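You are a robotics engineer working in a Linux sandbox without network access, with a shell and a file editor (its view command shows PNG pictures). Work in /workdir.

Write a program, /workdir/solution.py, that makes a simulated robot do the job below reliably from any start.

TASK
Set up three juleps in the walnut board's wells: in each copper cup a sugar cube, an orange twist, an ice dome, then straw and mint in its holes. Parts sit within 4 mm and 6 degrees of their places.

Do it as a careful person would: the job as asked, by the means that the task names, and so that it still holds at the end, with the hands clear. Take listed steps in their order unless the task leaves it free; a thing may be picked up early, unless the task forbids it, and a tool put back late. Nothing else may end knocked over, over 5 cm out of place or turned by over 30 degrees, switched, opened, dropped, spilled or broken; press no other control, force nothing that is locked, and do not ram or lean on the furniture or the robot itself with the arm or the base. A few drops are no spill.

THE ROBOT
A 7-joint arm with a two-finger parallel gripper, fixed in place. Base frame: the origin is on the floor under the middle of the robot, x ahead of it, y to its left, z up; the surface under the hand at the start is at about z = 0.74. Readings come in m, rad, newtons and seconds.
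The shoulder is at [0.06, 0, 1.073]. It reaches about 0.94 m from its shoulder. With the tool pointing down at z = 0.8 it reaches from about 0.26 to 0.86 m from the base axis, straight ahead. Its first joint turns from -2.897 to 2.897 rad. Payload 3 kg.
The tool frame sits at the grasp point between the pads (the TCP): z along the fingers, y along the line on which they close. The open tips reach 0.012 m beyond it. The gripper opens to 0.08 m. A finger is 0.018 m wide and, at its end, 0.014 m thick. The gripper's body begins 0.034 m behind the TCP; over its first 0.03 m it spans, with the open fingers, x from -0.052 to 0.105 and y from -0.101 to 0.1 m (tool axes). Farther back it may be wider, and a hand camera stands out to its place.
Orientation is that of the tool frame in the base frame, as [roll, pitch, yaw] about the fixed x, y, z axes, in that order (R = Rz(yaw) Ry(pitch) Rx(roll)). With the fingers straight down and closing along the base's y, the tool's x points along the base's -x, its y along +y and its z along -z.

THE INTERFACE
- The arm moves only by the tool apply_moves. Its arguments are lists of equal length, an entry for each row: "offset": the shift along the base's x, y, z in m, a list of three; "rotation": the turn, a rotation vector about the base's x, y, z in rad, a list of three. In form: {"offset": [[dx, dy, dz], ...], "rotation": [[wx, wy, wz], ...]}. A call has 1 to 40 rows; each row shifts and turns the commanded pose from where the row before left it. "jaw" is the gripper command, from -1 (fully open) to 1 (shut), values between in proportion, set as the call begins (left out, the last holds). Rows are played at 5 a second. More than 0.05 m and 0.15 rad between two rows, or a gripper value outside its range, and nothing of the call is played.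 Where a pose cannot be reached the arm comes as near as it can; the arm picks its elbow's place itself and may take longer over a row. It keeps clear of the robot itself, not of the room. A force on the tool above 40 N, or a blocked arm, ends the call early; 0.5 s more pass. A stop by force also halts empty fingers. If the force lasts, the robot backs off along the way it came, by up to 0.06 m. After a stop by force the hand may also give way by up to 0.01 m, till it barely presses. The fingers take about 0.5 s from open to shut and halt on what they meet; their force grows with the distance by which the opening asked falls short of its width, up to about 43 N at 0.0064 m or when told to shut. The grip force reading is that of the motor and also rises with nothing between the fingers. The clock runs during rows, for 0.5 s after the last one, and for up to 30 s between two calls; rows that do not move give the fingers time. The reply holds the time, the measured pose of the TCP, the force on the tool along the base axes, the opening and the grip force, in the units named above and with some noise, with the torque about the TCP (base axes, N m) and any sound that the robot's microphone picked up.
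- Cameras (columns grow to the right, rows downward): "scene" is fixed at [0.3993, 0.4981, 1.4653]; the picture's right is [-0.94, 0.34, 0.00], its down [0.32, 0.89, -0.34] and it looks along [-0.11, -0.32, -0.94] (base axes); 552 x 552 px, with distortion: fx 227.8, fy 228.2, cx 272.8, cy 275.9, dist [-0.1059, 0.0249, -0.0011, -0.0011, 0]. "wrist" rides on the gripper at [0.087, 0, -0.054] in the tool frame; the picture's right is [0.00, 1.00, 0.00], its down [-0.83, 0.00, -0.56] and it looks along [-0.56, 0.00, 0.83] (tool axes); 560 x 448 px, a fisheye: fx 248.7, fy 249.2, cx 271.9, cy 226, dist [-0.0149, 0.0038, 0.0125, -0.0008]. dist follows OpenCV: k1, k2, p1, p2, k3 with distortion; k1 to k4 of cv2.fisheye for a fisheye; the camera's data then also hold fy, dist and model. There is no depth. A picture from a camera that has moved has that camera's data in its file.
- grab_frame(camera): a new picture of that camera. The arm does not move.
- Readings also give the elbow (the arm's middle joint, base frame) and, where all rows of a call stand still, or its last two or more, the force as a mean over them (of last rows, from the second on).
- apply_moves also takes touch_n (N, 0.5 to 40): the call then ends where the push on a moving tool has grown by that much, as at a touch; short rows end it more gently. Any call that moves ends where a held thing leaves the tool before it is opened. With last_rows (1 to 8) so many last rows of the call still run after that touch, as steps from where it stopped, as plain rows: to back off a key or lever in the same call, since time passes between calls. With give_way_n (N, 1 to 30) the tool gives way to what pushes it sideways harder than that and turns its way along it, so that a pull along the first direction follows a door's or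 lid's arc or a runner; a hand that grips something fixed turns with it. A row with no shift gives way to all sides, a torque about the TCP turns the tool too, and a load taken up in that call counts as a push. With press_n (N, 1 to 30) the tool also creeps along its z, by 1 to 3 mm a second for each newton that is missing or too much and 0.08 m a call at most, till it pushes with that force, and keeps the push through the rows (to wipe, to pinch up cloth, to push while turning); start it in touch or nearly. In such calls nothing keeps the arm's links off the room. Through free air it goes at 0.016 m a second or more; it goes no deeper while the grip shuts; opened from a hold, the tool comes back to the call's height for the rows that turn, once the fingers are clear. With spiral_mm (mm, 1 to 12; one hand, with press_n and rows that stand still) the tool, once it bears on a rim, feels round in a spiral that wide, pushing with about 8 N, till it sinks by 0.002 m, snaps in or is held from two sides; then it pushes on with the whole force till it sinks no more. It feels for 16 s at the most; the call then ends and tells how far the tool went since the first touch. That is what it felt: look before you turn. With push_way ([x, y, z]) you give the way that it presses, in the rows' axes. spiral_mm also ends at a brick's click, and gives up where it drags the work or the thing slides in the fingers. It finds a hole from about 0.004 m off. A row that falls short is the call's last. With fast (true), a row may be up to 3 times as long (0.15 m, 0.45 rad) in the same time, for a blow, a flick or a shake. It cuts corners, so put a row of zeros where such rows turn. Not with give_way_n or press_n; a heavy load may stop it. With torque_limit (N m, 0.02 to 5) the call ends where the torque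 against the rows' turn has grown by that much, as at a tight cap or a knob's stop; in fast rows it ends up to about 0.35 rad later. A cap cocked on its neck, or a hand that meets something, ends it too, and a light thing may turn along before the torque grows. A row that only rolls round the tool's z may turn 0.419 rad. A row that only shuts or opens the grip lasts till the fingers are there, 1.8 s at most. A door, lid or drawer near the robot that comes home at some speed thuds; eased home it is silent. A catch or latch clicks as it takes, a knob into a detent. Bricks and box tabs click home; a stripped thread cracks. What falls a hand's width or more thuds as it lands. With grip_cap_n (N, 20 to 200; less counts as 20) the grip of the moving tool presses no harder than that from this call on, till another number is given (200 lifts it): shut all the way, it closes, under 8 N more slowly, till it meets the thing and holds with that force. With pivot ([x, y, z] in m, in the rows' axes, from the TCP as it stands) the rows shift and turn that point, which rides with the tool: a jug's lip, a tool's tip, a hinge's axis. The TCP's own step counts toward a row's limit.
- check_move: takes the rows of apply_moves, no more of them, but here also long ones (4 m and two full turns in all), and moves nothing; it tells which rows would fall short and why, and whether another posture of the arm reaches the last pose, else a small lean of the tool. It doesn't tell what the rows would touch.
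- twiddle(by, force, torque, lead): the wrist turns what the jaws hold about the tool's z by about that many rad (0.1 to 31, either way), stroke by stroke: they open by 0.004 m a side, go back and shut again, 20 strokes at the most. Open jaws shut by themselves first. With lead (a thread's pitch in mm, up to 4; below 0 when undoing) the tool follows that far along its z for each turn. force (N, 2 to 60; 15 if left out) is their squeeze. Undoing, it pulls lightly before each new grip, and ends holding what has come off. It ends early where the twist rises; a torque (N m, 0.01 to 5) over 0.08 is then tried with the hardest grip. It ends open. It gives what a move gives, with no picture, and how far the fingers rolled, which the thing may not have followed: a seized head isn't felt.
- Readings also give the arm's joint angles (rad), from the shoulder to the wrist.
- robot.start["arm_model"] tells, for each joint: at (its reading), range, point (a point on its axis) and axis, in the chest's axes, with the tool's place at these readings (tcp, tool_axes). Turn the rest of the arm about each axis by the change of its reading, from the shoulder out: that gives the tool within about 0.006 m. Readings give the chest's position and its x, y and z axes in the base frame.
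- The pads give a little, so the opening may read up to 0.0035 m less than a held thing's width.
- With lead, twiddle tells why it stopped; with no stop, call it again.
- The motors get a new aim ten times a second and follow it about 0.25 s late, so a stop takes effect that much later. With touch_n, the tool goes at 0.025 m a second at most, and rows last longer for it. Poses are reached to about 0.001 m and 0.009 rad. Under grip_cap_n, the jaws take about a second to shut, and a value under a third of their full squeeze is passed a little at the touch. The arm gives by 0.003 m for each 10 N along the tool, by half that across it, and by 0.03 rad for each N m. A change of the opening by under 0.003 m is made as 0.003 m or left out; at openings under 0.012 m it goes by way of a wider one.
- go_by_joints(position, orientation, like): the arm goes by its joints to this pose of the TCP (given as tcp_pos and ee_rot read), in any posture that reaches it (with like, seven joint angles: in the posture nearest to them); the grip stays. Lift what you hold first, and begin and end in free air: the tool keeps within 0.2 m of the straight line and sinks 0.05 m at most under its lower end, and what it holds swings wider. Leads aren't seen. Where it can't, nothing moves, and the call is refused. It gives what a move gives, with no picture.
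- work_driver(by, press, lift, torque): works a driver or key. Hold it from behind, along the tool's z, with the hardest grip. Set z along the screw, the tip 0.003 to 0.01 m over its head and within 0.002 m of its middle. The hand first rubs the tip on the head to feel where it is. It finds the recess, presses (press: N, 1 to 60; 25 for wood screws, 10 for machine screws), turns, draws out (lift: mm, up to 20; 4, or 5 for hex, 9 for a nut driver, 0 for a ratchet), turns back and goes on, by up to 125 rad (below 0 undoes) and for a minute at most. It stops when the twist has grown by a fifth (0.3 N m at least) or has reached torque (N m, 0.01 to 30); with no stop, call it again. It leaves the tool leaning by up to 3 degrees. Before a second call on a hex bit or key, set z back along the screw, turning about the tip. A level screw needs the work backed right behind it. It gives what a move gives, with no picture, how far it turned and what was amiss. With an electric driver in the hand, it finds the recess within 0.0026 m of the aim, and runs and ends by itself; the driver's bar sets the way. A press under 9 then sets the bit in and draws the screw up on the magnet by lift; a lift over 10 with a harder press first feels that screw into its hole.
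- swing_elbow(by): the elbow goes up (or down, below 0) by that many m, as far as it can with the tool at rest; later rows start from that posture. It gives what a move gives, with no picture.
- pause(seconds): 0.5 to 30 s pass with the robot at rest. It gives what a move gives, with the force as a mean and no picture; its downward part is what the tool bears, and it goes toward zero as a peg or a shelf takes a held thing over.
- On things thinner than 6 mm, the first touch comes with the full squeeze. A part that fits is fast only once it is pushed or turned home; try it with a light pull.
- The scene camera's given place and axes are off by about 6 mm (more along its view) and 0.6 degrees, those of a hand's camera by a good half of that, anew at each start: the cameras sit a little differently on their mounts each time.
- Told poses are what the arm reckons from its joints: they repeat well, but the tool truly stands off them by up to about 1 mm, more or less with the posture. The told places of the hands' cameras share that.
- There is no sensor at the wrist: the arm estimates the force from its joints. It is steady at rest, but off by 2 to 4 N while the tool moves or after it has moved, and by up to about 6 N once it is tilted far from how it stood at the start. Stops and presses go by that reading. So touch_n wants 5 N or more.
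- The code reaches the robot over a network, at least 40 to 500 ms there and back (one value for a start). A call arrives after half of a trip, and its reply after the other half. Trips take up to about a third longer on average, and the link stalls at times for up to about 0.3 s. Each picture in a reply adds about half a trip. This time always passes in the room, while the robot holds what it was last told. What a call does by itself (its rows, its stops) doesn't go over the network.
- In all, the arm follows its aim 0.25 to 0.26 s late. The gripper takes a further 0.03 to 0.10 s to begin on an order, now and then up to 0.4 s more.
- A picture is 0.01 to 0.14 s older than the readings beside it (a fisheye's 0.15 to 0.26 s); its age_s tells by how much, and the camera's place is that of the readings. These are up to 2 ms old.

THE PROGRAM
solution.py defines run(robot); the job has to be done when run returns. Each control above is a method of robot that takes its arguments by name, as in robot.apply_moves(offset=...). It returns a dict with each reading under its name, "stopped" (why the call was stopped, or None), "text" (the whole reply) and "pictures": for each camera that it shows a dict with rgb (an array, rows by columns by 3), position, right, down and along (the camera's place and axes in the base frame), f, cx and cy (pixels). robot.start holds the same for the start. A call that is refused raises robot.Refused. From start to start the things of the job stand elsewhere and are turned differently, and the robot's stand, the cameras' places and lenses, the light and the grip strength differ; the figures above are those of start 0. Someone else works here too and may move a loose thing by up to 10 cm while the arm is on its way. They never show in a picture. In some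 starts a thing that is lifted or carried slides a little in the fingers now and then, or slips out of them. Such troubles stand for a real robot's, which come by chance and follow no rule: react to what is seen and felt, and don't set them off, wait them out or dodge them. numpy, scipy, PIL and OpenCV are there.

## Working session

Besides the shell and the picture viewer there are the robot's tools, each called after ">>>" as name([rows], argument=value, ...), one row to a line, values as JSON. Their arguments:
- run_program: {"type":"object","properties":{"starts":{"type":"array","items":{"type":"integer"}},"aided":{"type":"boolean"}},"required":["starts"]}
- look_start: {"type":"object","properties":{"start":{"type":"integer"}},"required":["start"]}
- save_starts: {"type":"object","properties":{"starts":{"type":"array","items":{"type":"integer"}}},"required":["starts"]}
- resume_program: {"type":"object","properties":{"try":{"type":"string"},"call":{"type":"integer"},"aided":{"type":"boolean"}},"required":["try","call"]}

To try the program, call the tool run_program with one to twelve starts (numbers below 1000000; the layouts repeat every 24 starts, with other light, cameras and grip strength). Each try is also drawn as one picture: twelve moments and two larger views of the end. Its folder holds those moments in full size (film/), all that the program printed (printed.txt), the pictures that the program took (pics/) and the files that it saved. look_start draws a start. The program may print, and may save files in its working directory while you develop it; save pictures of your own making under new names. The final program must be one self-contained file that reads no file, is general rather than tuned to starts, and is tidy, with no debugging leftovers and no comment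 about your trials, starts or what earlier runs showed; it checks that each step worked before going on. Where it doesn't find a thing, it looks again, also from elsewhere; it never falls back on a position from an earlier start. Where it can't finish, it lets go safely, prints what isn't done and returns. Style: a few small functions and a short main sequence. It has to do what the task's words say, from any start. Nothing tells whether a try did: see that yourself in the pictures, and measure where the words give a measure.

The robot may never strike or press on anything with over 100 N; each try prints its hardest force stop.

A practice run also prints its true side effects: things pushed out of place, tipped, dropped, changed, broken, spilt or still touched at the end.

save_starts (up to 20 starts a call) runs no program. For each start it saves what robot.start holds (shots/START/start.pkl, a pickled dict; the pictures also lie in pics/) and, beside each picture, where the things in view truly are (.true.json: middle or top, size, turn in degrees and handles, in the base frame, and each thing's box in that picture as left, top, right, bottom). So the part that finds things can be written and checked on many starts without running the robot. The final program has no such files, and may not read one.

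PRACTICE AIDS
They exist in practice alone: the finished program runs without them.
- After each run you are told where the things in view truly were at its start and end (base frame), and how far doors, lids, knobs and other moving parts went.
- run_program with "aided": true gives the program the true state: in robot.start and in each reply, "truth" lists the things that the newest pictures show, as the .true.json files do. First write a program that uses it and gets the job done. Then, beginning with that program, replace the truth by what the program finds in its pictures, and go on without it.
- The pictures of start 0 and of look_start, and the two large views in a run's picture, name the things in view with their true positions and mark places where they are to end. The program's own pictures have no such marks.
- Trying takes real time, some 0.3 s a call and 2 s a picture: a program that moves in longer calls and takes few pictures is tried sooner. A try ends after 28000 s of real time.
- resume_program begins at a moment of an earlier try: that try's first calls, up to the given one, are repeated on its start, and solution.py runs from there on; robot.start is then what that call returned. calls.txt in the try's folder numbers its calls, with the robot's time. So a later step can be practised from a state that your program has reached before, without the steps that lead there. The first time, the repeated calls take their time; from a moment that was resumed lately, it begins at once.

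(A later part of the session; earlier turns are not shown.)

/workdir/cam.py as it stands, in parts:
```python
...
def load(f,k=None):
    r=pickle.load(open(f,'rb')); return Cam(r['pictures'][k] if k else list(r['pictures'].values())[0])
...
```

```bash
cd /workdir && cat src/f_stick.py src/g_room.py; cat exp/s1.py; cat dev.py; cat t8.py
```

```text
def leaf(picture):
    return ramp(np.minimum(-1.5 * picture.red - 0.6 * picture.blue, -0.9 * picture.blue + 0.05), 0.08, 0.32)


def soot(picture):
    return ramp(picture.light, -0.6, -1.3) * ramp(picture.red, 0.3, 0.15)


def thin(layer):
    """What is left of a layer without its broad patches."""
    return cv2.morphologyEx(layer, cv2.MORPH_TOPHAT, cv2.getStructuringElement(cv2.MORPH_ELLIPSE, (19, 19)))


def agreed_points(pictures, layers, middle, reach, levels):
    """Points in the room on which the marked pixels of several pictures agree."""
    rng, cloud = np.random.default_rng(0), []
    wide = [cv2.dilate(layer, np.ones((2, 2))) for layer in layers]
    for picture, layer in zip(pictures, layers):
        smooth = cv2.GaussianBlur(layer, (0, 0), 1.5)
        crest = (smooth >= cv2.dilate(smooth, np.ones((1, 3)))) | (smooth >= cv2.dilate(smooth, np.ones((3, 1))))
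        pixels = np.argwhere(crest & (layer > 0.5) & (picture.free > 0))[:, ::-1]
        if len(pixels):
            ground = picture.on_level(pixels, COUNTER + 0.03)
            pixels = pixels[np.maximum(np.abs(ground - middle)[:, :2].max(1) - reach,
                                       np.linalg.norm(ground - picture.place, axis=1) - 0.5) < 0.03]
        if len(pixels):
            pixels = rng.permutation(pixels)[:700]
            rays = picture.rays(pixels)[:, None]
            points = picture.place + rays * (levels[:, None] - picture.place[2]) / rays[..., 2:]
            others = [k for k, other in enumerate(pictures) if other is not picture]
            support = blend([pictures[k] for k in others], [wide[k] for k in others], points)
            cloud.append(points[np.arange(len(points)), support.argmax(1)][support.max(1) > 0.45])
    return np.vstack(cloud + [np.zeros((0, 3))])


def straight_runs(cloud, most=8):
    """Stretches of a stick's length that a cloud covers well, as their middle and direction."""
    rng, runs = np.random.default_rng(0), []
    if len(cloud):
        cloud = cloud[np.unique(np.round(cloud / 0.002), axis=0, return_index=True)[1]]
    while len(cloud) > 10 and len(runs) < most:
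        best = (0, None)
        for a in cloud[rng.integers(len(cloud), size=150)]:
            near = cloud[np.linalg.norm(cloud - a, axis=1) < 0.1] - a
            ways = unit(rng.permutation(near[np.linalg.norm(near, axis=1) > 0.03])[:30])
            along = ways @ near.T
            close = (near ** 2).sum(1) - along ** 2 < 0.0025 ** 2
            for k in np.argsort(-close.sum(1))[:6]:
                covered = len(np.unique(np.round(along[k, close[k]] / 0.004)))
                if covered > best[0]:
                    best = (covered, near[close[k]] + a)
        if best[0] < 9:
            break
        middle = best[1].mean(0)
        way = np.linalg.svd(best[1] - middle, full_matrices=False)[2][0]
        runs.append((middle, way))
        along = (cloud - middle) @ way
        cloud = cloud[(np.linalg.norm(cloud - middle - np.outer(along, way), axis=1) > 0.007) | (abs(along) > 0.1)]
    return runs


def fit_line(pictures, layers, start, end, radius):
    """Fits a stretch of a stick to the stripes that it makes in the pictures; tells the share that was met."""
    share = 0.0
    for reach in (0.005, 0.003):
        way, steps = unit(end - start), np.linspace(0, 1, 24)[:, None]
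        points, span, marks = start + steps * (end - start), np.arange(-40, 41) * (reach + 2 * radius) / 40, []
        stripe = np.where(np.abs(span) < radius, 1.0, -1.0)[np.abs(span) < 2 * radius]
        for picture, layer in zip(pictures, layers):
            across = unit(np.cross(way, points - picture.place))
            pixels, weight = picture.view_of(points[:, None] + span[:, None] * across[:, None])
            slant = np.linalg.norm(np.cross(way, unit(points - picture.place)), axis=1)
            match = ndimage.correlate1d(picture.at(layer, pixels), 2 * stripe / len(stripe), mode="nearest")
            match[:, np.abs(span) > reach] = -1.0
            crest = np.maximum(match - 0.7 * match.max(1, keepdims=True), 0.0) + 1e-9
            spot = points + across * (crest @ span / crest.sum(1))[:, None]
            normal = unit(np.cross(way, spot - picture.place))
            marks.append(np.c_[steps, normal, (normal * spot).sum(1), weight.min(1) * slant ** 2, match.max(1)])
        marks = np.vstack(marks)
        step, normal, level = marks[:, :1], marks[:, 1:4], marks[:, 4]
        weight, clear = marks[:, 5] / (marks[:, 5].max() + 1e-9), ramp(marks[:, 6], 0.15, 0.45)
        rows = np.c_[(1 - step) * normal, step * normal]
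        ends = prior = np.r_[start, end]
        for _ in range(8):
            gap = (rows @ ends - level) / 0.0006
            trust = weight * clear / (1 + gap ** 2)
            ends = prior + np.linalg.solve((rows.T * trust) @ rows + 0.01 * np.eye(6), (rows.T * trust) @ (level - rows @ prior))
        start, end = ends[:3], ends[3:]
        share = (weight * clear * (np.abs(gap) < 2)).sum() / (weight.sum() + 1e-9)
    return start, end, share


def line_end(pictures, layers, guess, way, reach):
    """Where a stripe that runs along way stops, near the guess, and how sharply."""
    span = np.arange(-reach, reach, 0.0004)
    profile = blend(pictures, layers, guess + np.outer(span, way))
    drop = -ndimage.gaussian_filter1d(profile, 5.0, order=1, mode="nearest")
    return guess + span[drop.argmax()] * way, drop.max() * 12.5


def fit_mint(pictures, middle, way):
    """The foot and direction of a mint stalk whose stem runs through middle."""
    layers = [leaf(p) for p in pictures]
    span = np.arange(-0.11, 0.11, 0.002)
    rim = np.array([turn(way * a) @ unit(np.cross(way, [0.3, 0.2, 1.0])) for a in np.arange(8) * np.pi / 4]) * 0.007
    green = [ramp(-1.5 * p.red - 0.6 * p.blue, 0.12, 0.3) for p in pictures]
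    bulk = ndimage.gaussian_filter1d(blend(pictures, green, middle + span[:, None, None] * way + rim).mean(1), 2.5)
    core = blend(pictures, layers, middle + np.outer(span, way))
    options = []
    for side in (1, -1):
        behind = side * (span[:, None] - span)
        stem = (behind > 0.015) & (behind < 0.11)
        score = np.minimum(bulk, 0.6) + 0.2 * bulk + (stem * (core - bulk)).sum(1) / 47
        options.append((score.max(), side, span[score.argmax()], bulk[score.argmax()]))
    _, side, at, head = max(options)
    crown, way = middle + at * way, side * way
    low, high, share = fit_line(pictures, layers, crown - 0.1 * way, crown - 0.022 * way, STEM_RADIUS)
    way = unit(high - low)
    foot, sharp = line_end(pictures, layers, low - 0.011 * way, -way, 0.008)
    return foot, way, share, head, sharp, (low - foot) @ way + 0.1


def find_mint(pictures, middle, reach):
    cloud = agreed_points(pictures, [thin(leaf(p)) for p in pictures], middle, reach, np.arange(0.741, 0.88, 0.002))
    return [fit_mint(pictures, *run) for run in straight_runs(cloud)]


# ------------------------------------------------------------------ what stands on the counter

class Pair:
    """The heights that two pictures, taken side by side from one level, show by stereo."""
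    CELL, FLOOR, RANGE = 0.0013, COUNTER - 0.012, 128

    def __init__(self, a, b):
        self.lens, base = a.place, apart(a.place, b.place)
        self.along = heading(bearing(b.place - a.place))
        self.across = np.cross(UP, self.along)
        x, y = np.meshgrid(np.arange(-0.3 - self.RANGE * self.CELL, 0.4, self.CELL), np.arange(-0.36, 0.36, self.CELL))
        plane = at_height(a.place, self.FLOOR) + x[..., None] * self.along + y[..., None] * self.across
        self.corner = plane[0, 0]
        spots = [picture.pixels(plane) for picture in (a, b)]
        left, right = (np.uint8(np.clip(110 * np.sqrt(p.at(p.rgb, at) / 50), 0, 255)) for p, at in zip((a, b), spots))
        matcher = cv2.StereoSGBM_create(0, self.RANGE, 5, P1=300, P2=2400, disp12MaxDiff=1, uniquenessRatio=10,
                                        speckleWindowSize=60, speckleRange=2, mode=cv2.STEREO_SGBM_MODE_SGBM_3WAY)
        shift = matcher.compute(left, right) / 16.0
        free = [cv2.erode(p.at(p.free, at), np.ones((7, 7))) > 0 for p, at in zip((a, b), spots)]
        rows, columns = np.indices(shift.shape)
        known = (shift > 0) & free[0] & free[1][rows, np.maximum(columns - shift.astype(int), 0)]
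        rise = shift * self.CELL / (base + shift * self.CELL)
        points = plane + (self.lens - plane) * rise[..., None]
        self.height = np.where(known, points[..., 2], np.nan).astype(np.float32)
        self.points = points[::2, ::2][(known & (points[..., 2] > COUNTER + 0.012))[::2, ::2]]

    def gap(self, points):
        """How far below the points the surface is seen, along the lines of sight; nan where unknown."""
        spot = self.lens + (points - self.lens) * ((self.FLOOR - self.lens[2]) / (points[:, 2:] - self.lens[2]))
        cells = np.round([(spot - self.corner) @ self.across / self.CELL, (spot - self.corner) @ self.along / self.CELL])
        return points[:, 2] - ndimage.map_coordinates(self.height, cells, order=0, cval=np.nan)


def surfaces(pictures):
    """Points on what stands on the counter, where the stereo pairs of a row of pictures agree."""
    pairs = [Pair(a, b) for a, b in zip(pictures, pictures[1:])
             if 0.03 < apart(a.place, b.place) < 0.12 and abs(a.place[2] - b.place[2]) < 0.004]
    points = np.vstack([pair.points for pair in pairs])
    points = points[np.unique(np.round(points / 0.003) @ [1e6, 1e3, 1], return_index=True)[1]]
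    agree = through = 0
    for pair in pairs:
        gap = pair.gap(points)
        agree, through = agree + (np.abs(gap) < 0.005), through + (gap > 0.012)
    return points[(agree >= 3) & (agree > 0.8 * through)]

import pickle
def run(robot):
    a=Arm(robot); K=a.joints; out=[]
    def look(c,yaw,tilt):
        for pull,more in [(pull,more) for pull in np.arange(0,0.3,0.02) for more in (0,0.15,0.3)]:
            R=facing(yaw,tilt+more); p=c-pull*heading(K.azimuth(c))-R@LENS
            if K.solve(p,R) is not None: break
        a.move((p,R),(p,R),(p,R))
        r=robot.grab_frame(camera='wrist'); out.append(dict(pic=r['pictures']['wrist'],p=a.p,R=a.R,width=a.width))
    for az,r,yaw in [(-0.1,0.42,0),(0.15,0.55,0.7),(0.4,0.45,0),(0.6,0.58,-0.7),(0.85,0.45,0),(1.05,0.58,0.7),(1.35,0.45,0)]:
        look(K.shoulder*[1,1,0]+r*heading(az)+1.14*UP,az+yaw,-0.15)
    white=white_of([v['pic'] for v in out])
    P=[Picture(v['pic'],(v['p'],v['R']),v['width'],np.zeros(6),white) for v in out]
    mount,_=calibrate(P)
    D=sorted([d for d in find_domes(P,np.array([0.45,0.3,0]),0.55) if d[1]>0.6],key=lambda d:-d[1])
    print(len(D),[np.round(d[1:],2) for d in D])
    C=np.array([d[0][:3] for d in D[:3]]); o=C.mean(0)*[1,1,0]; w=np.linalg.svd((C-C.mean(0))[:,:2])[2][0]
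    n=bearing(o)+wrap(bearing(w)+np.pi/2-bearing(o),np.pi); v=heading(n); u=heading(n+np.pi/2)
    for vv,us,yaw,tilt in [(-0.21,np.linspace(0.32,-0.38,11),0,-0.25),(-0.03,np.linspace(-0.38,0.32,11),0,-0.25),(0.1,np.linspace(0.26,-0.3,9),np.pi,-0.25)]:
        for k,uu in enumerate(us): look(o+uu*u+(vv+0.02*(-1)**k)*v+1.07*UP,n+yaw,tilt)
    pickle.dump(dict(views=out,truth=robot.start['truth'],o=o,n=n,start={k:v for k,v in robot.start.items()}),open('survey.pkl','wb'))
import glob,pickle,time,sys
exec(''.join(open(f).read() for f in sorted(glob.glob('/workdir/src/*.py'))))
COUNTER=0.74
def loadset(s,mount=None):
    d=pickle.load(open(f'/workdir/data/s{s}.pkl','rb'))
    if mount is None:
        try: mount=pickle.load(open('/workdir/data/mounts.pkl','rb'))[s]
        except Exception: mount=np.zeros(6)
    white=white_of([v['pic'] for v in d['views']])
    P=[Picture(v['pic'],(v['p'],v['R']),v['width'],mount,white) for v in d['views']]
    return P,d
def truth(d,name): return [t for t in d['truth'] if name in t['name']]
def save(f,im): cv2.imwrite('/workdir/v/'+f,np.clip(im,0,255).astype(np.uint8)[...,::-1] if im.ndim==3 else np.clip(im,0,255).astype(np.uint8))
def tile(ims,cols):
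    ims=list(ims)
    while len(ims)%cols: ims.append(np.zeros_like(ims[0]))
    return np.vstack([np.hstack(ims[i:i+cols]) for i in range(0,len(ims),cols)])
np.set_printoptions(linewidth=170,suppress=True,precision=2)
from dev import *
ims=[]
for s in map(int,sys.argv[1:]):
    P,d=loadset(s); t=time.time(); X=surfaces(P[7:]); print(s,len(X),time.time()-t)
    o,n=d['o'],d['n']; v=heading(n); u=heading(n+np.pi/2)
    V,U=np.meshgrid(0.34-np.arange(0,0.7,0.001),0.5-np.arange(0,1.0,0.001),indexing='ij')
    if 0: ims.append(blend(P,[p.rgb for p in P],o+U[...,None]*u+V[...,None]*v+0.76*UP))
    H=np.zeros((175,250)); r=((0.34-(X-o)@v)/0.004).astype(int); c=((0.5-(X-o)@u)/0.004).astype(int); k=(r>=0)&(r<175)&(c>=0)&(c<250)
    np.maximum.at(H,(r[k],c[k]),X[k,2]-0.74)
    im=cv2.applyColorMap(np.uint8(np.clip(H/0.16,0,1)*255),cv2.COLORMAP_TURBO)[...,::-1]
    ims.append(cv2.resize(im,None,fx=4,fy=4,interpolation=0).astype(np.float32))
save('a.png',tile(ims,2))
```

```bash
cd /workdir && sed -i 's/np.maximum(columns - shift.astype(int), 0)\]/np.clip(columns - shift.astype(int), 0, columns)]/' src/g_room.py && python t8.py 51 57 64 70
```

```text
51 89410 4.472134590148926
57 85357 2.9013683795928955
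64 88608 2.8927035331726074
70 88898 2.8072493076324463
```

View /workdir/v/a.png

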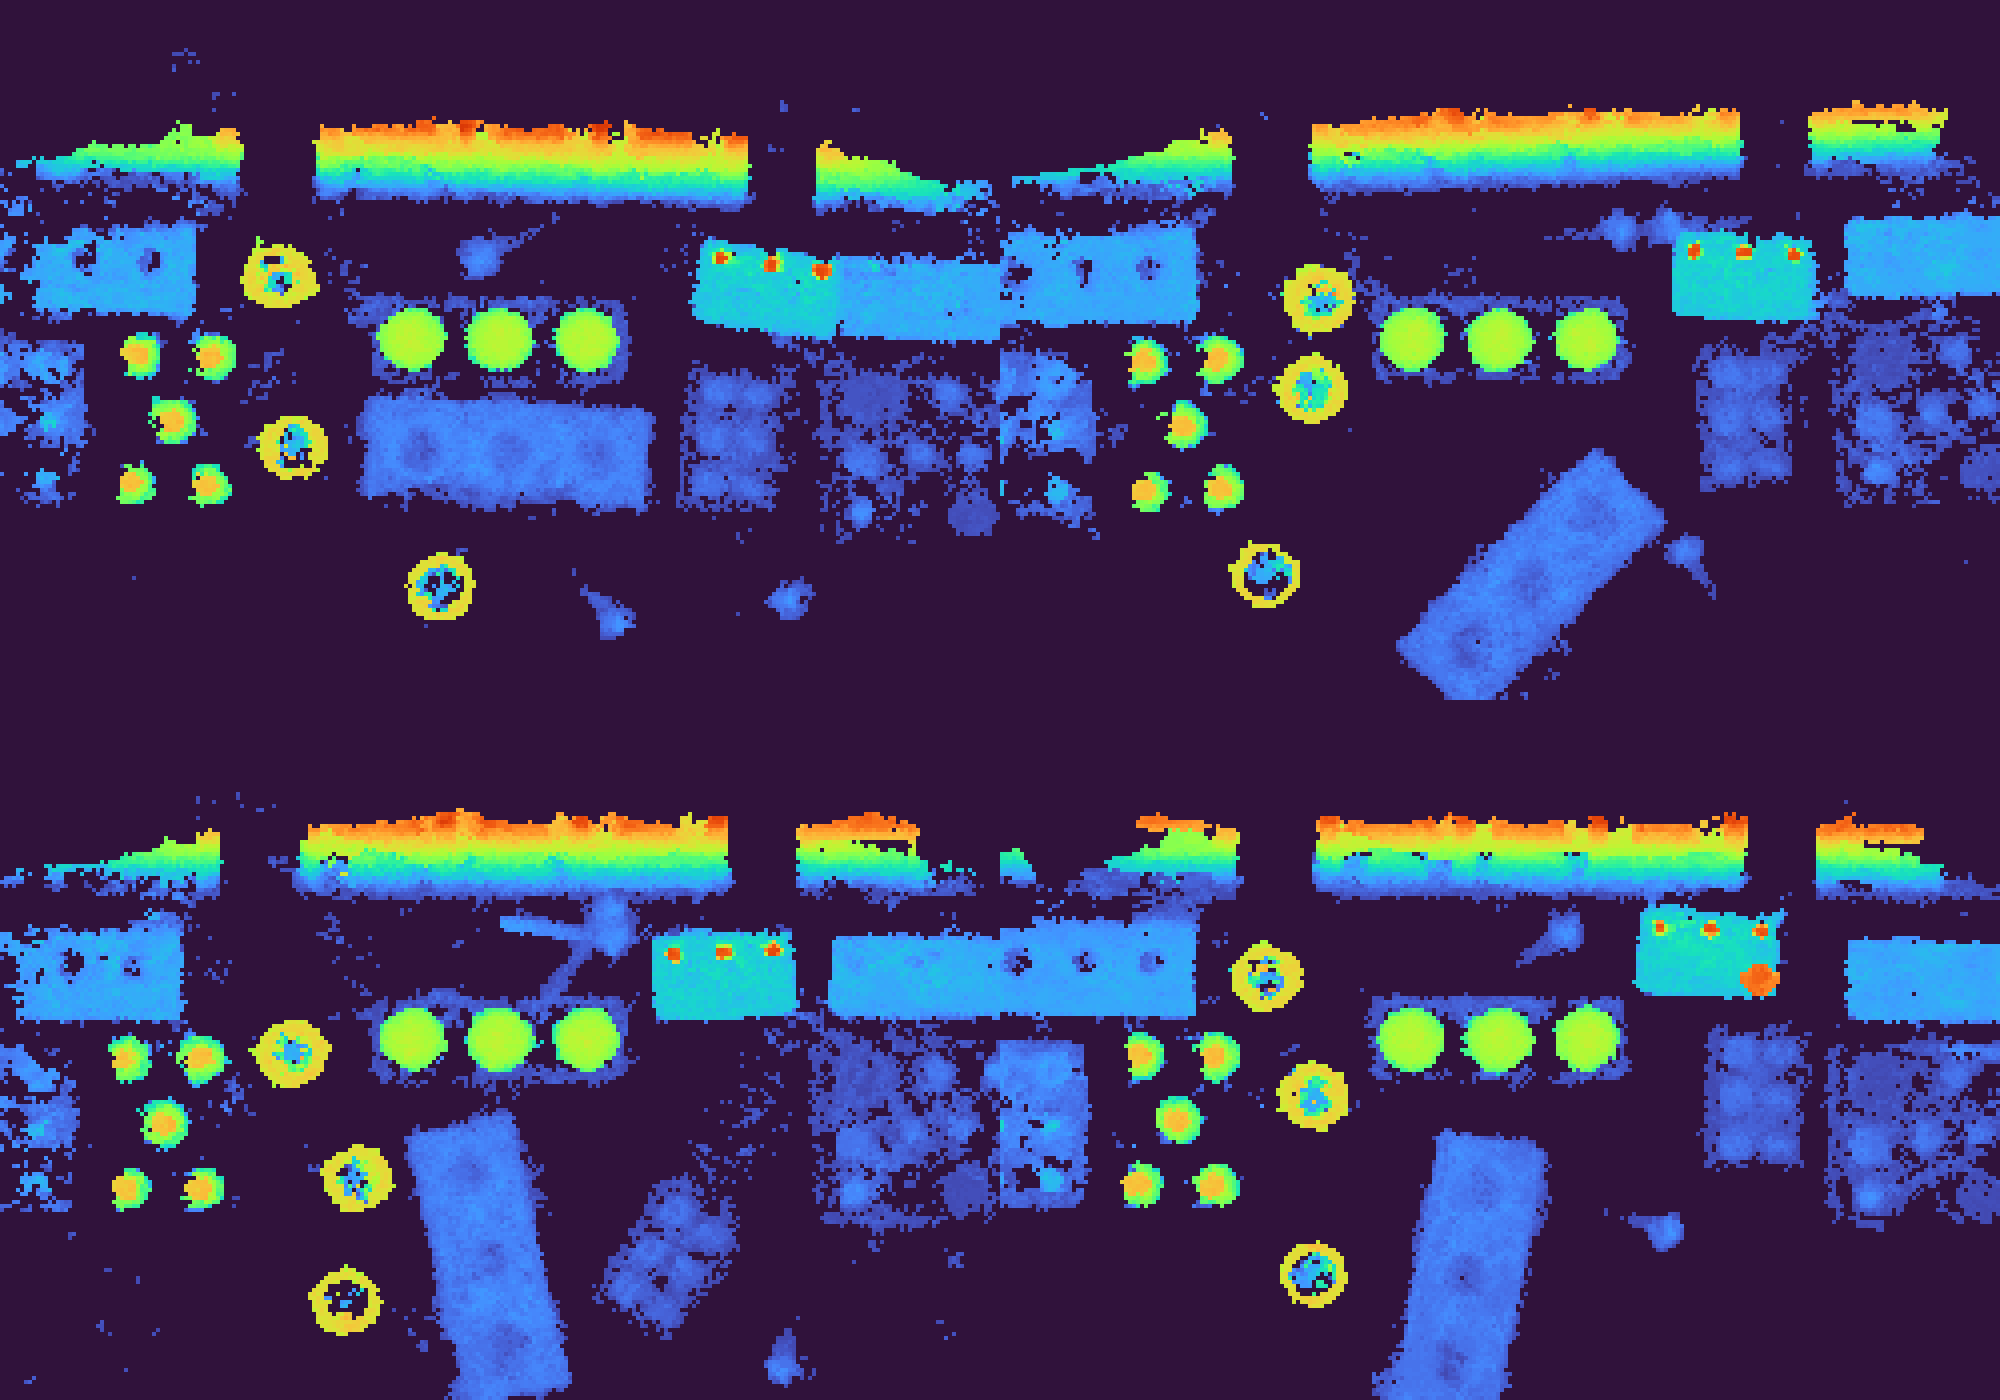

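```bash
cd /workdir && cat exp/common.py exp/e1.py exp/e3.py; python - <<'E'
import pickle,json
d=pickle.load(open('data/s64.pkl','rb'))
for t in d['truth']: print(json.dumps(t)[:330])
print(d['o'],d['n'])
print({k:(v if k not in('pictures','truth','text') else '..') for k,v in d['start'].items()})
E
ls runs | tail -30; ls v
```

```text
import pickle
class X:
    def __init__(s,robot):
        s.robot=robot; s.a=Arm(robot); s.K=s.a.joints; s.n=0; s.T=robot.start['truth']; s.views=[]
    def all(s,name): return [t for t in s.T if name in t['name']]
    def snap(s,cam='wrist',show=None):
        s.a.move(s.a.aim)
        r=s.robot.grab_frame(camera=cam)
        if cam=='wrist': s.views.append(dict(pic=r['pictures']['wrist'],p=s.a.p,R=s.a.R,width=s.a.width))
        if show:
            for t in r['truth']:
                if any(k in t['name'] for k in show): print('   T',t['name'],t['centre'],t['yaw'],t['tilt'],t['foot_top_z'])
        return r
    def log(s,w):
        a=s.a; print(w,'t %.1f'%a.reply['time_s'],np.round(a.p,4),'F',a.force,'w',a.width,a.reply['finger_force'],a.stopped, a.reply.get('sound',''))
    def jaw(s,w,**k):
        s.a.move(s.a.aim,s.a.aim,jaw=float(np.clip(1-w/0.04,-1,1)),**k)
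    def go(s,p,R,**k): return s.a.move((np.array(p,float),R),**k)
    def over(s,p,R,z=0.98):
        s.a.move((at_height(s.a.aim[0],z),s.a.aim[1]),(at_height(p,z),R))
    def done(s): pickle.dump(dict(views=s.views,truth=s.T),open('views.pkl','wb'))
    def settle(s,p,R,rounds=8,say=False):
        a=s.a; a.move((p,R))
        for k in range(rounds):
            dp=p-a.p; dr=turn_vector(R@a.R.T)
            if say: print('  ',k,np.round(dp*1e3,1),np.round(dr*1e3,1))
            if np.abs(dp).max()<0.00035 and np.abs(dr[:2]).max()<0.0009 and abs(dr[2])<0.005: break
            a.move((a.aim[0]+0.8*dp,turn(0.8*dr)@a.aim[1]))
        return k
def run(robot):
    x=X(robot); a=x.a
    B=x.all('board')[0]; bc=np.array(B['centre']); ax=np.radians(B['yaw'])
    n=ax+np.pi/2
    if heading(n)@bc<0: n+=np.pi
    left=heading(n+np.pi/2); far=heading(n)
    Rn=facing(n); Ra=facing(n+np.pi/2)
    cups=sorted(x.all('cup'),key=lambda t:np.hypot(*t['centre'][:2]))
    wells=[bc,bc+0.088*left,bc-0.088*left]
    def rel(r,name,w):
        for t in r['truth']:
            d=np.array(t['centre'])-w
            if name in t['name'] and np.hypot(*d[:2])<0.04: print('  ',name,'left %.1f far %.1f'%(d@left*1e3,d@far*1e3),'yaw %.0f'%np.degrees(wrap(np.radians(t['yaw'])-n+np.pi/2)),'tilt',t['tilt'],t['foot_top_z'])
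    def lookin(w):
        R=facing(n,0.3); x.go(at_height(w,1.0)-R@LENS*[1,1,0],R); return x.snap()
    for c,w in zip(cups,wells):
        c=np.array(c['centre']); R=Ra if c[1]<0.7 else Rn
        x.over(c,R); x.go(at_height(c,0.822),R)
        x.jaw(0,grip_cap_n=20)
        x.over(w,Ra)
        x.go(at_height(w,0.85),Ra)
        x.go(at_height(w,0.825),Ra,touch_n=6); x.log('touch')
        x.jaw(0.08); x.over(w,Ra); rel(x.snap(),'cup',w)
    for name,off in (('cube',-0.009),('twist',0.0095)):
      for i,w in enumerate(wells):
        t=x.all(name)[i]; c=np.array(t['centre']); yaw=np.radians(t['yaw'])
        yaw=n+wrap(yaw-n,np.pi/2)
        turn_=np.pi/2 if name=='twist' and i<2 else 0
        R=facing(yaw+turn_)
        x.jaw(0.03 if turn_ or name=='cube' else 0.036)
        x.over(c,R,0.95); x.go(at_height(c,0.763 if name=='cube' else 0.758),R); x.snap()
        x.jaw(0); x.log('grip'); wd=a.width
        R=facing(n+turn_)
        p=w+off*far
        x.over(p,R,0.93)
        x.go(at_height(p,0.861),R); rel(x.snap(),name,w)
        x.jaw(wd+[0.004,0.008,0.02][i]); x.log('open')
        x.go(at_height(p,0.93),R); r=lookin(w); rel(r,name,w); rel(r,'cube',w)
    x.jaw(0.08)
    D=x.all('dome'); C=[np.array(t['centre']) for t in D]; C.append(2*C[1]-C[0])
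    for i,w in enumerate(wells):
        c=C[i]; yaw=n+wrap(np.radians(D[0]['yaw'])-n-np.pi/2,np.pi)+np.pi/2
        R=facing(yaw)
        x.over(c,R); x.go(at_height(c,0.802-0.003*i),R); x.log('at dome'); x.snap()
        x.jaw(0); x.log('grip')
        x.over(w,Ra,1.0); rel(x.snap(),'dome',w)
        x.go(at_height(w,0.92),Ra)
        x.go(at_height(w,0.84),Ra,touch_n=6); x.log('touch'); rel(x.snap(),'dome',w)
        x.jaw(0.08); x.over(w,Ra,1.0); r=x.snap(); rel(r,'dome',w); rel(r,'cup',w)
    S=x.all('straw'); C=[np.array(t['centre']) for t in S]; C.append(2*C[1]-C[0])
    x.jaw(0.025)
    for i,w in enumerate(wells):
        c=C[i]; R=Rn
        x.over(c,R); x.go(at_height(c,0.865),R); x.log('at straw'); x.snap()
        x.jaw(0); x.log('grip')
        p=w-0.0125*left
        x.over(p,R,1.04); rel(x.snap(),'straw',w)
        x.go(at_height(p,1.005),R); x.snap()
        x.go(at_height(p,0.90),R,touch_n=6); x.log('touch'); rel(x.snap(),'straw',w)
        x.jaw(0.025); x.over(p,R,1.04); r=x.snap(); rel(r,'straw',w); rel(r,'dome',w)
    x.go(at_height(bc,1.0)-0.12*heading(n),facing(n,0.9)); x.snap()
    x.done()
def run(robot):
    x=X(robot); a=x.a
    rng=np.random.default_rng(int(robot.start['pictures']['wrist']['rgb'].sum())%100000)
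    cups=[np.array(t['centre']) for t in x.all('cup') if np.hypot(t['centre'][0]-0.06,t['centre'][1])<0.72]
    n=np.radians(x.all('dome')[0]['yaw']+90); left=heading(n+np.pi/2); far=heading(n)
    out=[]
    def near(r,name,w,lim=0.04):
        L=[t for t in r['truth'] if name in t['name'] and apart(t['centre'],w)<lim]
        return min(L,key=lambda t:apart(t['centre'],w)) if L else None
    def rel(t,w):
        d=np.array(t['centre'])-w
        return np.round([d@left*1e3,d@far*1e3,np.degrees(wrap(np.radians(t['yaw'])-n,np.pi/2)),t['tilt'],t['foot_top_z'][0]*1e3],1)
    for name,off in (('cube',-0.009),('twist',0.0095)):
      for i,w in enumerate(cups):
        c=np.array(x.all(name)[i]['centre'])
        depth=rng.choice([0.7575,0.760]); step=rng.choice([0.003,0.006,0.02]); across=rng.integers(2) if name=='cube' else 1
        x.jaw(0.03); x.over(c,facing(n),0.93); t=near(x.snap(),name,c,0.01)
        if t is None: continue
        c=np.array(t['centre']); yaw=n+wrap(np.radians(t['yaw'])-n,np.pi/2)
        R=facing(yaw+across*np.pi/2)
        x.go(at_height(c,0.90),R); x.go(at_height(c,depth),R); x.go(at_height(c,depth),R)
        x.jaw(0,grip_cap_n=20); wd=a.width
        R=facing(n+across*np.pi/2); p=w+off*far
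        x.over(p,R,0.90); x.go(at_height(p,0.849),R); t0=near(x.snap(),name,w)
        if t0 is None: continue
        x.jaw(wd+step); x.go(at_height(p,0.90),R)
        R=facing(n,0.3); x.go(at_height(w,1.0)-R@LENS*[1,1,0],R); t1=near(x.snap(),name,w)
        out.append(f'{name} depth {depth} step {step} across {across} w {wd} '+str(rel(t0,w))+' '+(str(rel(t1,w)) if t1 else 'none'))
    open('drops.txt','w').write('\n'.join(out)+'\n')
{"name": "walnut serving board", "centre": [0.459, 0.296, 0.751], "size": [0.27, 0.095, 0.022], "yaw": 13.0, "tilt": 0, "foot_top_z": [0.74, 0.762]}
{"name": "copper julep cup", "centre": [0.539, 0.426, 0.787], "size": [0.06, 0.06, 0.095], "yaw": 94.0, "tilt": 0, "foot_top_z": [0.74, 0.835]}
{"name": "white sugar cube", "centre": [0.428, 0.16, 0.751], "size": [0.015, 0.015, 0.015], "yaw": -122.0, "tilt": 0, "foot_top_z": [0.744, 0.759]}
{"name": "orange twist", "centre": [0.404, 0.121, 0.751], "size": [0.024, 0.016, 0.014], "yaw": -128.0, "tilt": 0, "foot_top_z": [0.744, 0.758]}
{"name": "crushed ice dome", "centre": [0.68, 0.373, 0.784], "size": [0.058, 0.058, 0.08], "yaw": -90.0, "tilt": 0, "foot_top_z": [0.744, 0.823]}
{"name": "black paper straw", "centre": [0.765, 0.111, 0.808], "size": [0.007, 0.007, 0.125], "yaw": -88.0, "tilt": 0, "foot_top_z": [0.746, 0.871]}
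{"name": "mint stalk", "centre": [0.397, -0.01, 0.749], "size": [0.033, 0.031, 0.124], "yaw": -106.0, "tilt": 83, "foot_top_z": [0.726, 0.772]}
{"name": "copper julep cup", "centre": [0.416, 0.438, 0.787], "size": [0.06, 0.06, 0.095], "yaw": 51.0, "tilt": 0, "foot_top_z": [0.74, 0.835]}
{"name": "white sugar cube", "centre": [0.468, 0.134, 0.751], "size": [0.015, 0.015, 0.015], "yaw": -115.0, "tilt": 0, "foot_top_z": [0.744, 0.759]}
{"name": "orange twist", "centre": [0.443, 0.096, 0.751], "size": [0.024, 0.016, 0.014], "yaw": -122.0, "tilt": 0, "foot_top_z": [0.744, 0.758]}
{"name": "crushed ice dome", "centre": [0.68, 0.285, 0.784], "size": [0.058, 0.058, 0.08], "yaw": -90.0, "tilt": 0, "foot_top_z": [0.744, 0.823]}
{"name": "black paper straw", "centre": [0.768, 0.061, 0.808], "size": [0.007, 0.007, 0.125], "yaw": -88.0, "tilt": 0, "foot_top_z": [0.746, 0.871]}
{"name": "mint stalk", "centre": [0.788, 0.222, 0.763], "size": [0.033, 0.031, 0.124], "yaw": -3.0, "tilt": 98, "foot_top_z": [0.732, 0.793]}
{"name": "copper julep cup", "centre": [0.664, 0.493, 0.787], "size": [0.06, 0.06, 0.095], "yaw": -36.0, "tilt": 0, "foot_top_z": [0.74, 0.835]}
{"name": "white sugar cube", "centre": [0.508, 0.109, 0.751], "size": [0.015, 0.015, 0.015], "yaw": -108.0, "tilt": 0, "foot_top_z": [0.744, 0.759]}
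{"name": "orange twist", "centre": [0.483, 0.07, 0.751], "size": [0.024, 0.016, 0.014], "yaw": -116.0, "tilt": 0, "foot_top_z": [0.744, 0.758]}
[0.67960497 0.28447631 0.        ] -5.603527251490936e-05
{'stopped': None, 'text': '..', 'time_s': 0.0, 'tcp_pos': [0.21, 0.3994, 1.0604], 'ee_rot': [-3.14, 0.0, -3.14], 'contact_force': [0.0, 0.0, 0.0], 'moment': [0.0, 0.0, 0.0], 'grip_width': 0.0801, 'finger_force': 0.1, 'joint angles': [1.19, -0.353, 0.019, 2.473, 0.007, 1.021, 1.204], 'elbow': [0.047, -0.029, 1.398], 'chest position': [0.0, -0.0001, 1.073], 'chest axes': [[1.0, 0.0004, 0.0], [-0.0004, 1.0, 0.0], [0.0, 0.0, 1.0]], 'truth': '..', 'pictures': '..', 'arm_model': {'at': [1.19031, -0.35238, 0.0199, 2.47366, 0.00716, 1.02102, 1.20393], 'range': [[-2.86234, 2.86234], [-1.72788, 1.72788], [-2.86234, 2.86234], [0.10472, 3.03687], [-2.86234, 2.86234], [-0.57596, 3.12414], [-3.64774, 2.07694]], 'point': [[0.06, 0.0, 0.0], [0.06, 0.0, 0.0], [0.0195, -0.1013, 0.2966], [0.0467, -0.0288, 0.325], [0.1787, 0.3173, 0.1945], [0.1787, 0.3173, 0.1945], [0.2102, 0.3994, 0.0874]], 'axis': [[0.0, 0.0, 1.0], [-0.9285, 0.3714, 0.0], [-0.1282, -0.3205, 0.9385], [-0.9352, 0.354, -0.0069], [0.3051, 0.7958, -0.5231], [-0.9339, 0.3575, -0.0007], [0.0004, -0.0009, -1.0]], 'slides': [False, False, False, False, False, False, False], 'tcp': [0.2102, 0.3993, -0.0126], 'tool_axes': [[-1.0, -0.0013, -0.0004], [-0.0013, 1.0, -0.0009], [0.0004, -0.0009, -1.0]]}}
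009_start37
010_start38
010_start39
010_start40
010_start41
010_start42
010_start43
010_start44
010_start45
010_start46
010_start47
011_start3
012_start6
013_start3
014_start0
014_start10
014_start18
014_start22
014_start23
014_start5
014_start7
014_start8
015_start18
016_start18
017_start18
018_start18
019_start51
019_start57
019_start64
019_start70
a.png
b.png
card.pkl
g0.png
g1.png
g2.png
g3.png
```

>>> look_start(start=16)

```text
time_s: 0.0
tcp_pos: [0.4336, 0.2178, 1.0632]
ee_rot: [-3.141, 0.0, -3.141]
contact_force: [0.0, 0.0, 0.0]
moment: [0.0, 0.0, 0.0]
grip_width: 0.0799
finger_force: 0.1
joint angles: [0.496, -0.339, 0.03, 2.454, 0.01, 1.025, 0.518]
elbow: [0.035, -0.011, 1.3979]
chest position: [0.0001, -0.0, 1.0729]
chest axes: [[1.0, 0.0004, 0.0], [-0.0004, 1.0, 0.0], [0.0, 0.0, 1.0]]
pictures: runs/020_start16/pics/000_scene.png, runs/020_start16/pics/000_wrist.png
```

View /workdir/runs/020_start16/pics/000_wrist.png

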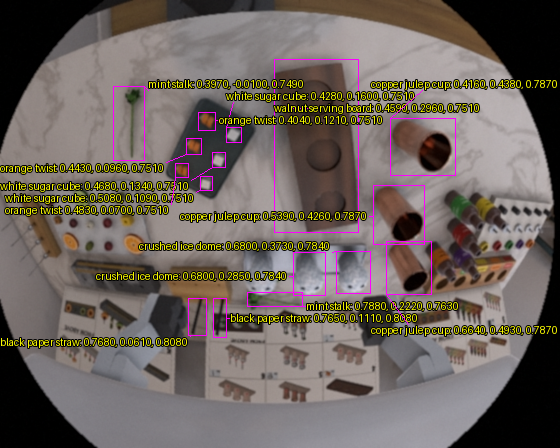

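View /workdir/runs/020_start16/pics/000_scene.png

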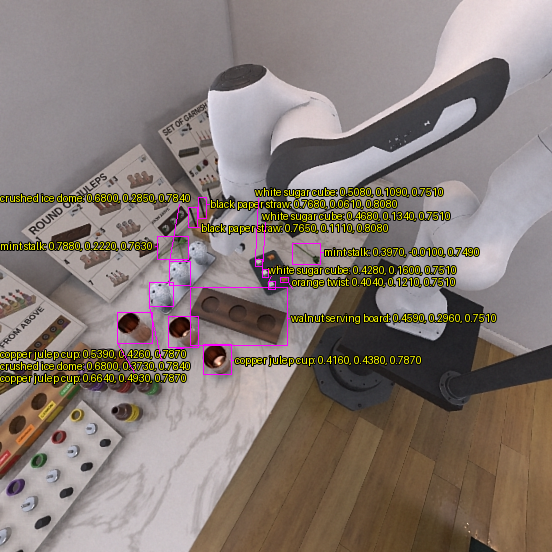

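```bash
cd /workdir && cat exp/e4.py exp/e5.py; for d in runs/014_*; do cat $d/drops.txt; done | cut -c1-170; for d in runs/016* runs/017* runs/018*; do echo $d; cat $d/printed.txt $d/drops.txt 2>/dev/null | head -30| cut -c1-150; done
```

```text
def run(robot):
    x=X(robot); a=x.a
    def near(r,name,w,lim=0.12):
        L=[t for t in r['truth'] if name in t['name'] and apart(t['centre'],w)<lim]
        return min(L,key=lambda t:apart(t['centre'],w)) if L else None
    t=x.all('cube')[0]; w=np.array([0.40,-0.17,0]); out=[]
    x.jaw(0.03); x.over(np.array(t['centre']),facing(0),0.9)
    for k in range(40):
        c=np.array(t['centre']); R=facing(wrap(np.radians(t['yaw']),np.pi/2))
        depth=c[2]+0.008; lean=[0,0.002,0.004,0.007,0.011][k//8]*(-1)**(k//2); axis=np.eye(3)[k%2]
        x.go(at_height(c,0.80),R,jaw=0.25); x.settle(at_height(c,depth),R,say=k<2)
        x.jaw(0,grip_cap_n=20); wd=a.width; g=turn_vector(a.R@R.T)
        R=turn(axis*lean)@facing(0)
        a.move((at_height(c,0.85),R),(at_height(w,0.85),R)); n=x.settle(at_height(w,0.833+depth-c[2]+0.0075),R,say=k<2); e=turn_vector(a.R@facing(0).T)
        x.jaw(wd+0.003); t=near(robot.grab_frame(camera='wrist'),'cube',w)
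        d=np.array(t['centre'])-a.p
        out.append('lean %s grip %s n %d: dx %5.1f dy %5.1f yaw %4.0f tilt %d'%(np.round(e[:2]*1e3),np.round(g[:2]*1e3),n,d[0]*1e3,d[1]*1e3,np.degrees(wrap(np.radians(t['yaw']),np.pi/2)),t['tilt']))
        open('drops.txt','w').write('\n'.join(out)+'\n')
def run(robot):
    x=X(robot); a=x.a
    np.set_printoptions(linewidth=150,suppress=True)
    def err(p,R): return np.r_[p-a.p,turn_vector(R@a.R.T)]
    def show(w,p,R): print(w,np.round(err(p,R)*1e3,1),np.array(a.reply['joint angles']))
    for p,R in [(np.array([0.45,-0.1,0.86]),facing(0.3)),(np.array([0.5,0.3,0.9]),facing(2.0))]:
        x.go(p+0.05*UP,R); x.go(p,R); show('first',p,R)
        for k in range(2): x.go(p,R); show('still',p,R)
        c=np.zeros(6)
        for k in range(4):
            c+=err(p,R); P,Q=p+c[:3],turn(c[3:])@R
            a.move((P+0.01*UP,Q),(P,Q)); show('from above',p,R)
        for k in range(4):
            c+=err(p,R); P,Q=p+c[:3],turn(c[3:])@R
            q=x.K.solve(p,R); p1,R1=x.K.forward(q+0.012*np.array([1,-1,1,1,1,1,1]))[:2]
            a.move((p1+c[:3],turn(c[3:])@R1),(p1+c[:3],turn(c[3:])@R1),(P,Q)); show('by joints',p,R)
        for k in range(5):
            c+=0.3*err(p,R); P,Q=p+c[:3],turn(c[3:])@R
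            a.move((P,Q)); show('small',p,R)
cube depth 0.76 step 0.006 across 1 w 0.0144 [  0.9  -9.2   0.    0.  833. ] [  5.8  -7.  -10.  180.  744. ]
cube depth 0.7575 step 0.003 across 0 w 0.0144 [  0.9  -9.2   0.    0.  833. ] [  9.2  -2.  -30.  180.  744. ]
twist depth 0.76 step 0.006 across 1 w 0.0141 [5.00e-01 1.06e+01 0.00e+00 0.00e+00 8.33e+02] [ -0.9   9.2  -2.   60.  740. ]
twist depth 0.7575 step 0.006 across 1 w 0.0144 [5.00e-01 9.20e+00 0.00e+00 0.00e+00 8.36e+02] [-12.8   1.2  16.   75.  742. ]
cube depth 0.7575 step 0.003 across 1 w 0.0143 [ -0.  -9.   0.   0. 834.] [ -1.  -8.   0.   0. 744.]
cube depth 0.76 step 0.02 across 1 w 0.0143 [ -0.  -9.   0.   0. 832.] [ -0.  -8.   6. 180. 744.]
twist depth 0.76 step 0.006 across 1 w 0.0143 [  0.   9.   0.   1. 832.] [  0.   9.   0.   0. 744.]
cube depth 0.7575 step 0.02 across 1 w 0.0144 [  1.  -9.   0.   0. 833.] [  3.   3. -19.  90. 744.]
cube depth 0.76 step 0.006 across 0 w 0.0144 [  1.  -9.   0.   0. 832.] [ -6.  -8. -13.  90. 744.]
twist depth 0.76 step 0.003 across 1 w 0.0141 [  0.  10.   0.   1. 832.] [  1.  11.   1.  20. 755.]
cube depth 0.7575 step 0.006 across 0 w 0.0144 [ -0.9  -8.    0.    1.  833. ] [  2.1  -8.    0.    0.  744. ]
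cube depth 0.7575 step 0.02 across 0 w 0.0144 [ 2.00e-01 -9.00e+00  0.00e+00  0.00e+00  8.33e+02] [ 2.00e-01 -9.00e+00  0.00e+00  0.00e+00  7.44e+02]
cube depth 0.7575 step 0.006 across 0 w 0.0144 [ 5.00e-01 -9.00e+00  0.00e+00  0.00e+00  8.33e+02] [-5.00e-01 -1.00e+01  0.00e+00  0.00e+00  7.44e+02]
cube depth 0.76 step 0.02 across 1 w 0.0144 [-5.00e-01 -9.00e+00  0.00e+00  0.00e+00  8.34e+02] [-11.1  -1.4 -36.  180.  744. ]
twist depth 0.76 step 0.003 across 1 w 0.0142 [5.00e-01 9.00e+00 0.00e+00 1.00e+00 8.33e+02] [5.00e-01 9.00e+00 0.00e+00 0.00e+00 7.44e+02]
twist depth 0.76 step 0.02 across 1 w 0.014 [4.00e-01 8.00e+00 0.00e+00 0.00e+00 8.33e+02] [  6.6  10.7  30.   90.  744. ]
cube depth 0.7575 step 0.006 across 1 w 0.0145 [ -0.  -9.   0.   0. 833.] [  1.  -8.  12.   0. 744.]
cube depth 0.7575 step 0.003 across 1 w 0.0145 [ -0.  -9.   0.   0. 836.] [ -1.  -9.  40.  90. 744.]
twist depth 0.76 step 0.006 across 1 w 0.0143 [  0.   8.  -1.   0. 833.] [  0.   8.   1.   0. 744.]
cube depth 0.76 step 0.006 across 0 w 0.0143 [ -0.  -7.   0.   0. 833.] [ -0.  -8.   0.   0. 744.]
cube depth 0.7575 step 0.003 across 0 w 0.0143 [ -0.  -9.   0.   0. 833.] [ -0.  -9.   0.   0. 744.]
twist depth 0.76 step 0.02 across 1 w 0.0143 [  0.   9.   0.   0. 833.] [  0.   9.   0.   0. 744.]
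twist depth 0.76 step 0.003 across 1 w 0.0143 [  0.   9.   1.   0. 833.] [  0.   9.   1.   0. 744.]
cube depth 0.76 step 0.006 across 0 w 0.0144 [ 5.00e-01 -1.00e+01  0.00e+00  0.00e+00  8.32e+02] [ 5.00e-01 -1.00e+01  0.00e+00  0.00e+00  7.44e+02]
cube depth 0.76 step 0.02 across 0 w 0.0144 [  1.5  -8.9   0.    0.  833. ] [ 5.00e-01 -1.00e+01 -1.00e+00  0.00e+00  7.44e+02]
runs/016_start18
   0 [-0.3  0.1 -0.9] [-2.   2.8  2. ]
   1 [-0.4 -0.1 -0.8] [-0.3 -2.1  2. ]
   2 [-0.4 -0.1 -0.8] [-0.3 -2.1  2. ]
   3 [-0.5  0.1 -0.7] [-4.1  3.5 -5. ]
   4 [-0.3  0.1 -0.6] [-3.6 -0.5  3. ]
   5 [-0.4  0.  -0.6] [ 3.1  3.5 -4. ]
   6 [-0.4 -0.1 -0.7] [ 1.4  1.2 -4. ]
   7 [-0.2 -0.1 -0.5] [1.3 2.2 5. ]
   0 [-0.2 -0.3  0.2] [-3.6 -2.   3.6]
   1 [-0.4 -0.1  0.2] [ 1.6  2.  -3.6]
   2 [-0.3 -0.3  0.4] [ 1.6  2.  -3.6]
   3 [ 0.6  0.5 -0.6] [ 1.6 -0.   5.6]
   4 [-0.1 -0.4  0.8] [-3.6 -4.  -0.4]
   5 [-0.2  1.  -0.5] [3.6 3.  0.4]
   6 [-0.1 -0.8 -0.3] [-3.6 -3.  -0.6]
   7 [0.5 0.1 0.5] [ 3.6  3.  -0.6]
   0 [ 0.4 -0.9  0.6] [-4.  -4.4  2.1]
   1 [-1.   0.2  0.4] [4.1 2.2 0.1]
   2 [ 0.5  0.2 -0.6] [4.1 2.2 2.1]
   3 [ 0.  -0.4  0.5] [-4.  -4.4  2.1]
   4 [-0.4 -0.2  0. ] [ 3.2  1.7 -6.9]
   5 [ 0.   0.4 -0.3] [1.4 0.7 3.1]
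   6 [-0.1  0.4 -0.4] [1.4 0.7 3.1]
   7 [ 0.4 -0.1  0.3] [-4.9 -4.9 -4.9]
   0 [-0.3 -0.5  0.8] [ 3.6 -2.   1.6]
   1 [-0.3 -0.5 -0.4] [-3.6  5.   3.6]
   2 [0.5 0.2 0.8] [ 3.6 -2.  -6.6]
   3 [-0.2  0.5 -0.4] [-3.6 -9.   1.6]
   4 [ 0.6  0.  -0.1] [-1.6  5.   3.6]
   5 [-0.8 -0.1  0. ] [-3.6  4.   3.6]
runs/017_start18
Traceback (most recent call last):
  File "solution.py", line 283, in run
    x=X(robot); a=x.a
  File "solution.py", line 256, in __init__
    s.robot=robot; s.a=Arm(robot); s.K=s.a.joints; s.n=0; s.T=robot.start['truth']; s.views=[]
                                                              ~~~~~~~~~~~^^^^^^^^^
KeyError: 'truth'
runs/018_start18
first [-0.3  0.2 -0.1 -0.4 -0.1 -0.6] [-0.003  0.017 -0.246  2.719  0.01   0.407 -0.56 ]
still [-0.3  0.1  0.1 -0.6 -0.2 -1.6] [-0.003  0.017 -0.246  2.719  0.01   0.405 -0.56 ]
still [-0.3  0.1  0.  -0.6 -0.2 -1.6] [-0.003  0.017 -0.246  2.719  0.01   0.405 -0.56 ]
from above [-0.2  0.1 -0.5 -0.6 -0.2 -0.6] [-0.003  0.016 -0.246  2.719  0.009  0.407 -0.559]
from above [ 0.   0.2  0.1 -0.6 -0.2 -0.6] [-0.003  0.017 -0.246  2.721  0.01   0.405 -0.56 ]
from above [ 0.2  0.1  0.1 -0.6 -0.2 -0.6] [-0.003  0.016 -0.246  2.721  0.01   0.405 -0.559]
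from above [-0.3 -0.3  0.2  0.6  0.2  6.4] [-0.003  0.017 -0.244  2.721  0.009  0.405 -0.55 ]
by joints [ 0.2  0.2  0.3  0.  -2.1 -1.6] [-0.005  0.017 -0.244  2.721  0.009  0.403 -0.559]
by joints [ 0.5 -0.3 -0.7  1.5  0.5 -1.6] [-0.005  0.014 -0.244  2.723  0.003  0.405 -0.553]
by joints [ 0.1  0.   0.5 -0.9 -2.4 -0.6] [-0.007  0.019 -0.243  2.719  0.012  0.407 -0.56 ]
by joints [-0.4  0.  -0.2  1.2 -1.7 -0.6] [-0.007  0.017 -0.243  2.717  0.009  0.408 -0.557]
small [-0.6 -0.1  0.   1.2 -1.7 -0.6] [-0.007  0.019 -0.243  2.717  0.009  0.407 -0.557]
small [-0.6 -0.1  0.   1.2 -1.7 -0.6] [-0.007  0.019 -0.243  2.717  0.009  0.407 -0.557]
small [-0.6 -0.1  0.   1.2 -1.7 -0.6] [-0.007  0.019 -0.243  2.717  0.009  0.407 -0.557]
small [-0.5  0.   0.  -4.9  3.7 -0.6] [-0.007  0.017 -0.241  2.721  0.026  0.4   -0.574]
small [ 0.1  0.   0.1 -5.5  5.6 -0.6] [-0.007  0.016 -0.241  2.724  0.026  0.4   -0.572]
first [-0.5 -0.5  0.6  2.1  2.7  3.4] [ 0.422  0.22   0.176  2.281 -0.07   0.644 -1.347]
still [-0.4 -0.5  0.4  2.1  2.7  3.4] [ 0.422  0.22   0.176  2.281 -0.07   0.642 -1.349]
still [-0.5 -0.5  0.4  1.2  4.5  3.4] [ 0.422  0.22   0.176  2.281 -0.07   0.642 -1.349]
from above [ 0.2  0.3  0.3 -3.9 -3.5 -7.6] [ 0.415  0.218  0.182  2.283 -0.056  0.646 -1.37 ]
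from above [-0.2 -0.2 -0.8  6.  -1.2  3.4] [ 0.421  0.218  0.178  2.278 -0.072  0.654 -1.346]
from above [ 0.3  0.   0.  -5.2 -0.6  1.4] [ 0.414  0.216  0.183  2.285 -0.058  0.642 -1.36 ]
from above [-0.1 -0.2  0.2  3.4 -0.2  3.4] [ 0.415  0.22   0.182  2.279 -0.07   0.649 -1.349]
by joints [-0.1 -0.2  1.  -2.2 -7.2 -5.6] [ 0.408  0.222  0.187  2.279 -0.058  0.649 -1.368]
by joints [-0.1  0.1 -0.8  3.4  2.2  5.4] [ 0.412  0.216  0.185  2.281 -0.072  0.649 -1.344]
by joints [ 0.4 -0.1  0.4 -3.2  6.9 -3.6] [ 0.408  0.216  0.188  2.288 -0.07   0.635 -1.354]
by joints [-0.1  0.4 -0.2  3.3 -2.4 -1.6] [ 0.407  0.22   0.19   2.279 -0.072  0.653 -1.354]
small [-0.1  0.5 -0.4  5.1 -1.6 -1.6] [ 0.407  0.218  0.19   2.279 -0.072  0.653 -1.353]
small [-0.1  0.5 -0.4  5.1 -1.6 -1.6] [ 0.407  0.218  0.19   2.279 -0.072  0.653 -1.353]
small [-0.4  0.2 -0.2 -2.3  5.1 -2.6] [ 0.405  0.218  0.19   2.285 -0.07   0.641 -1.354]
```

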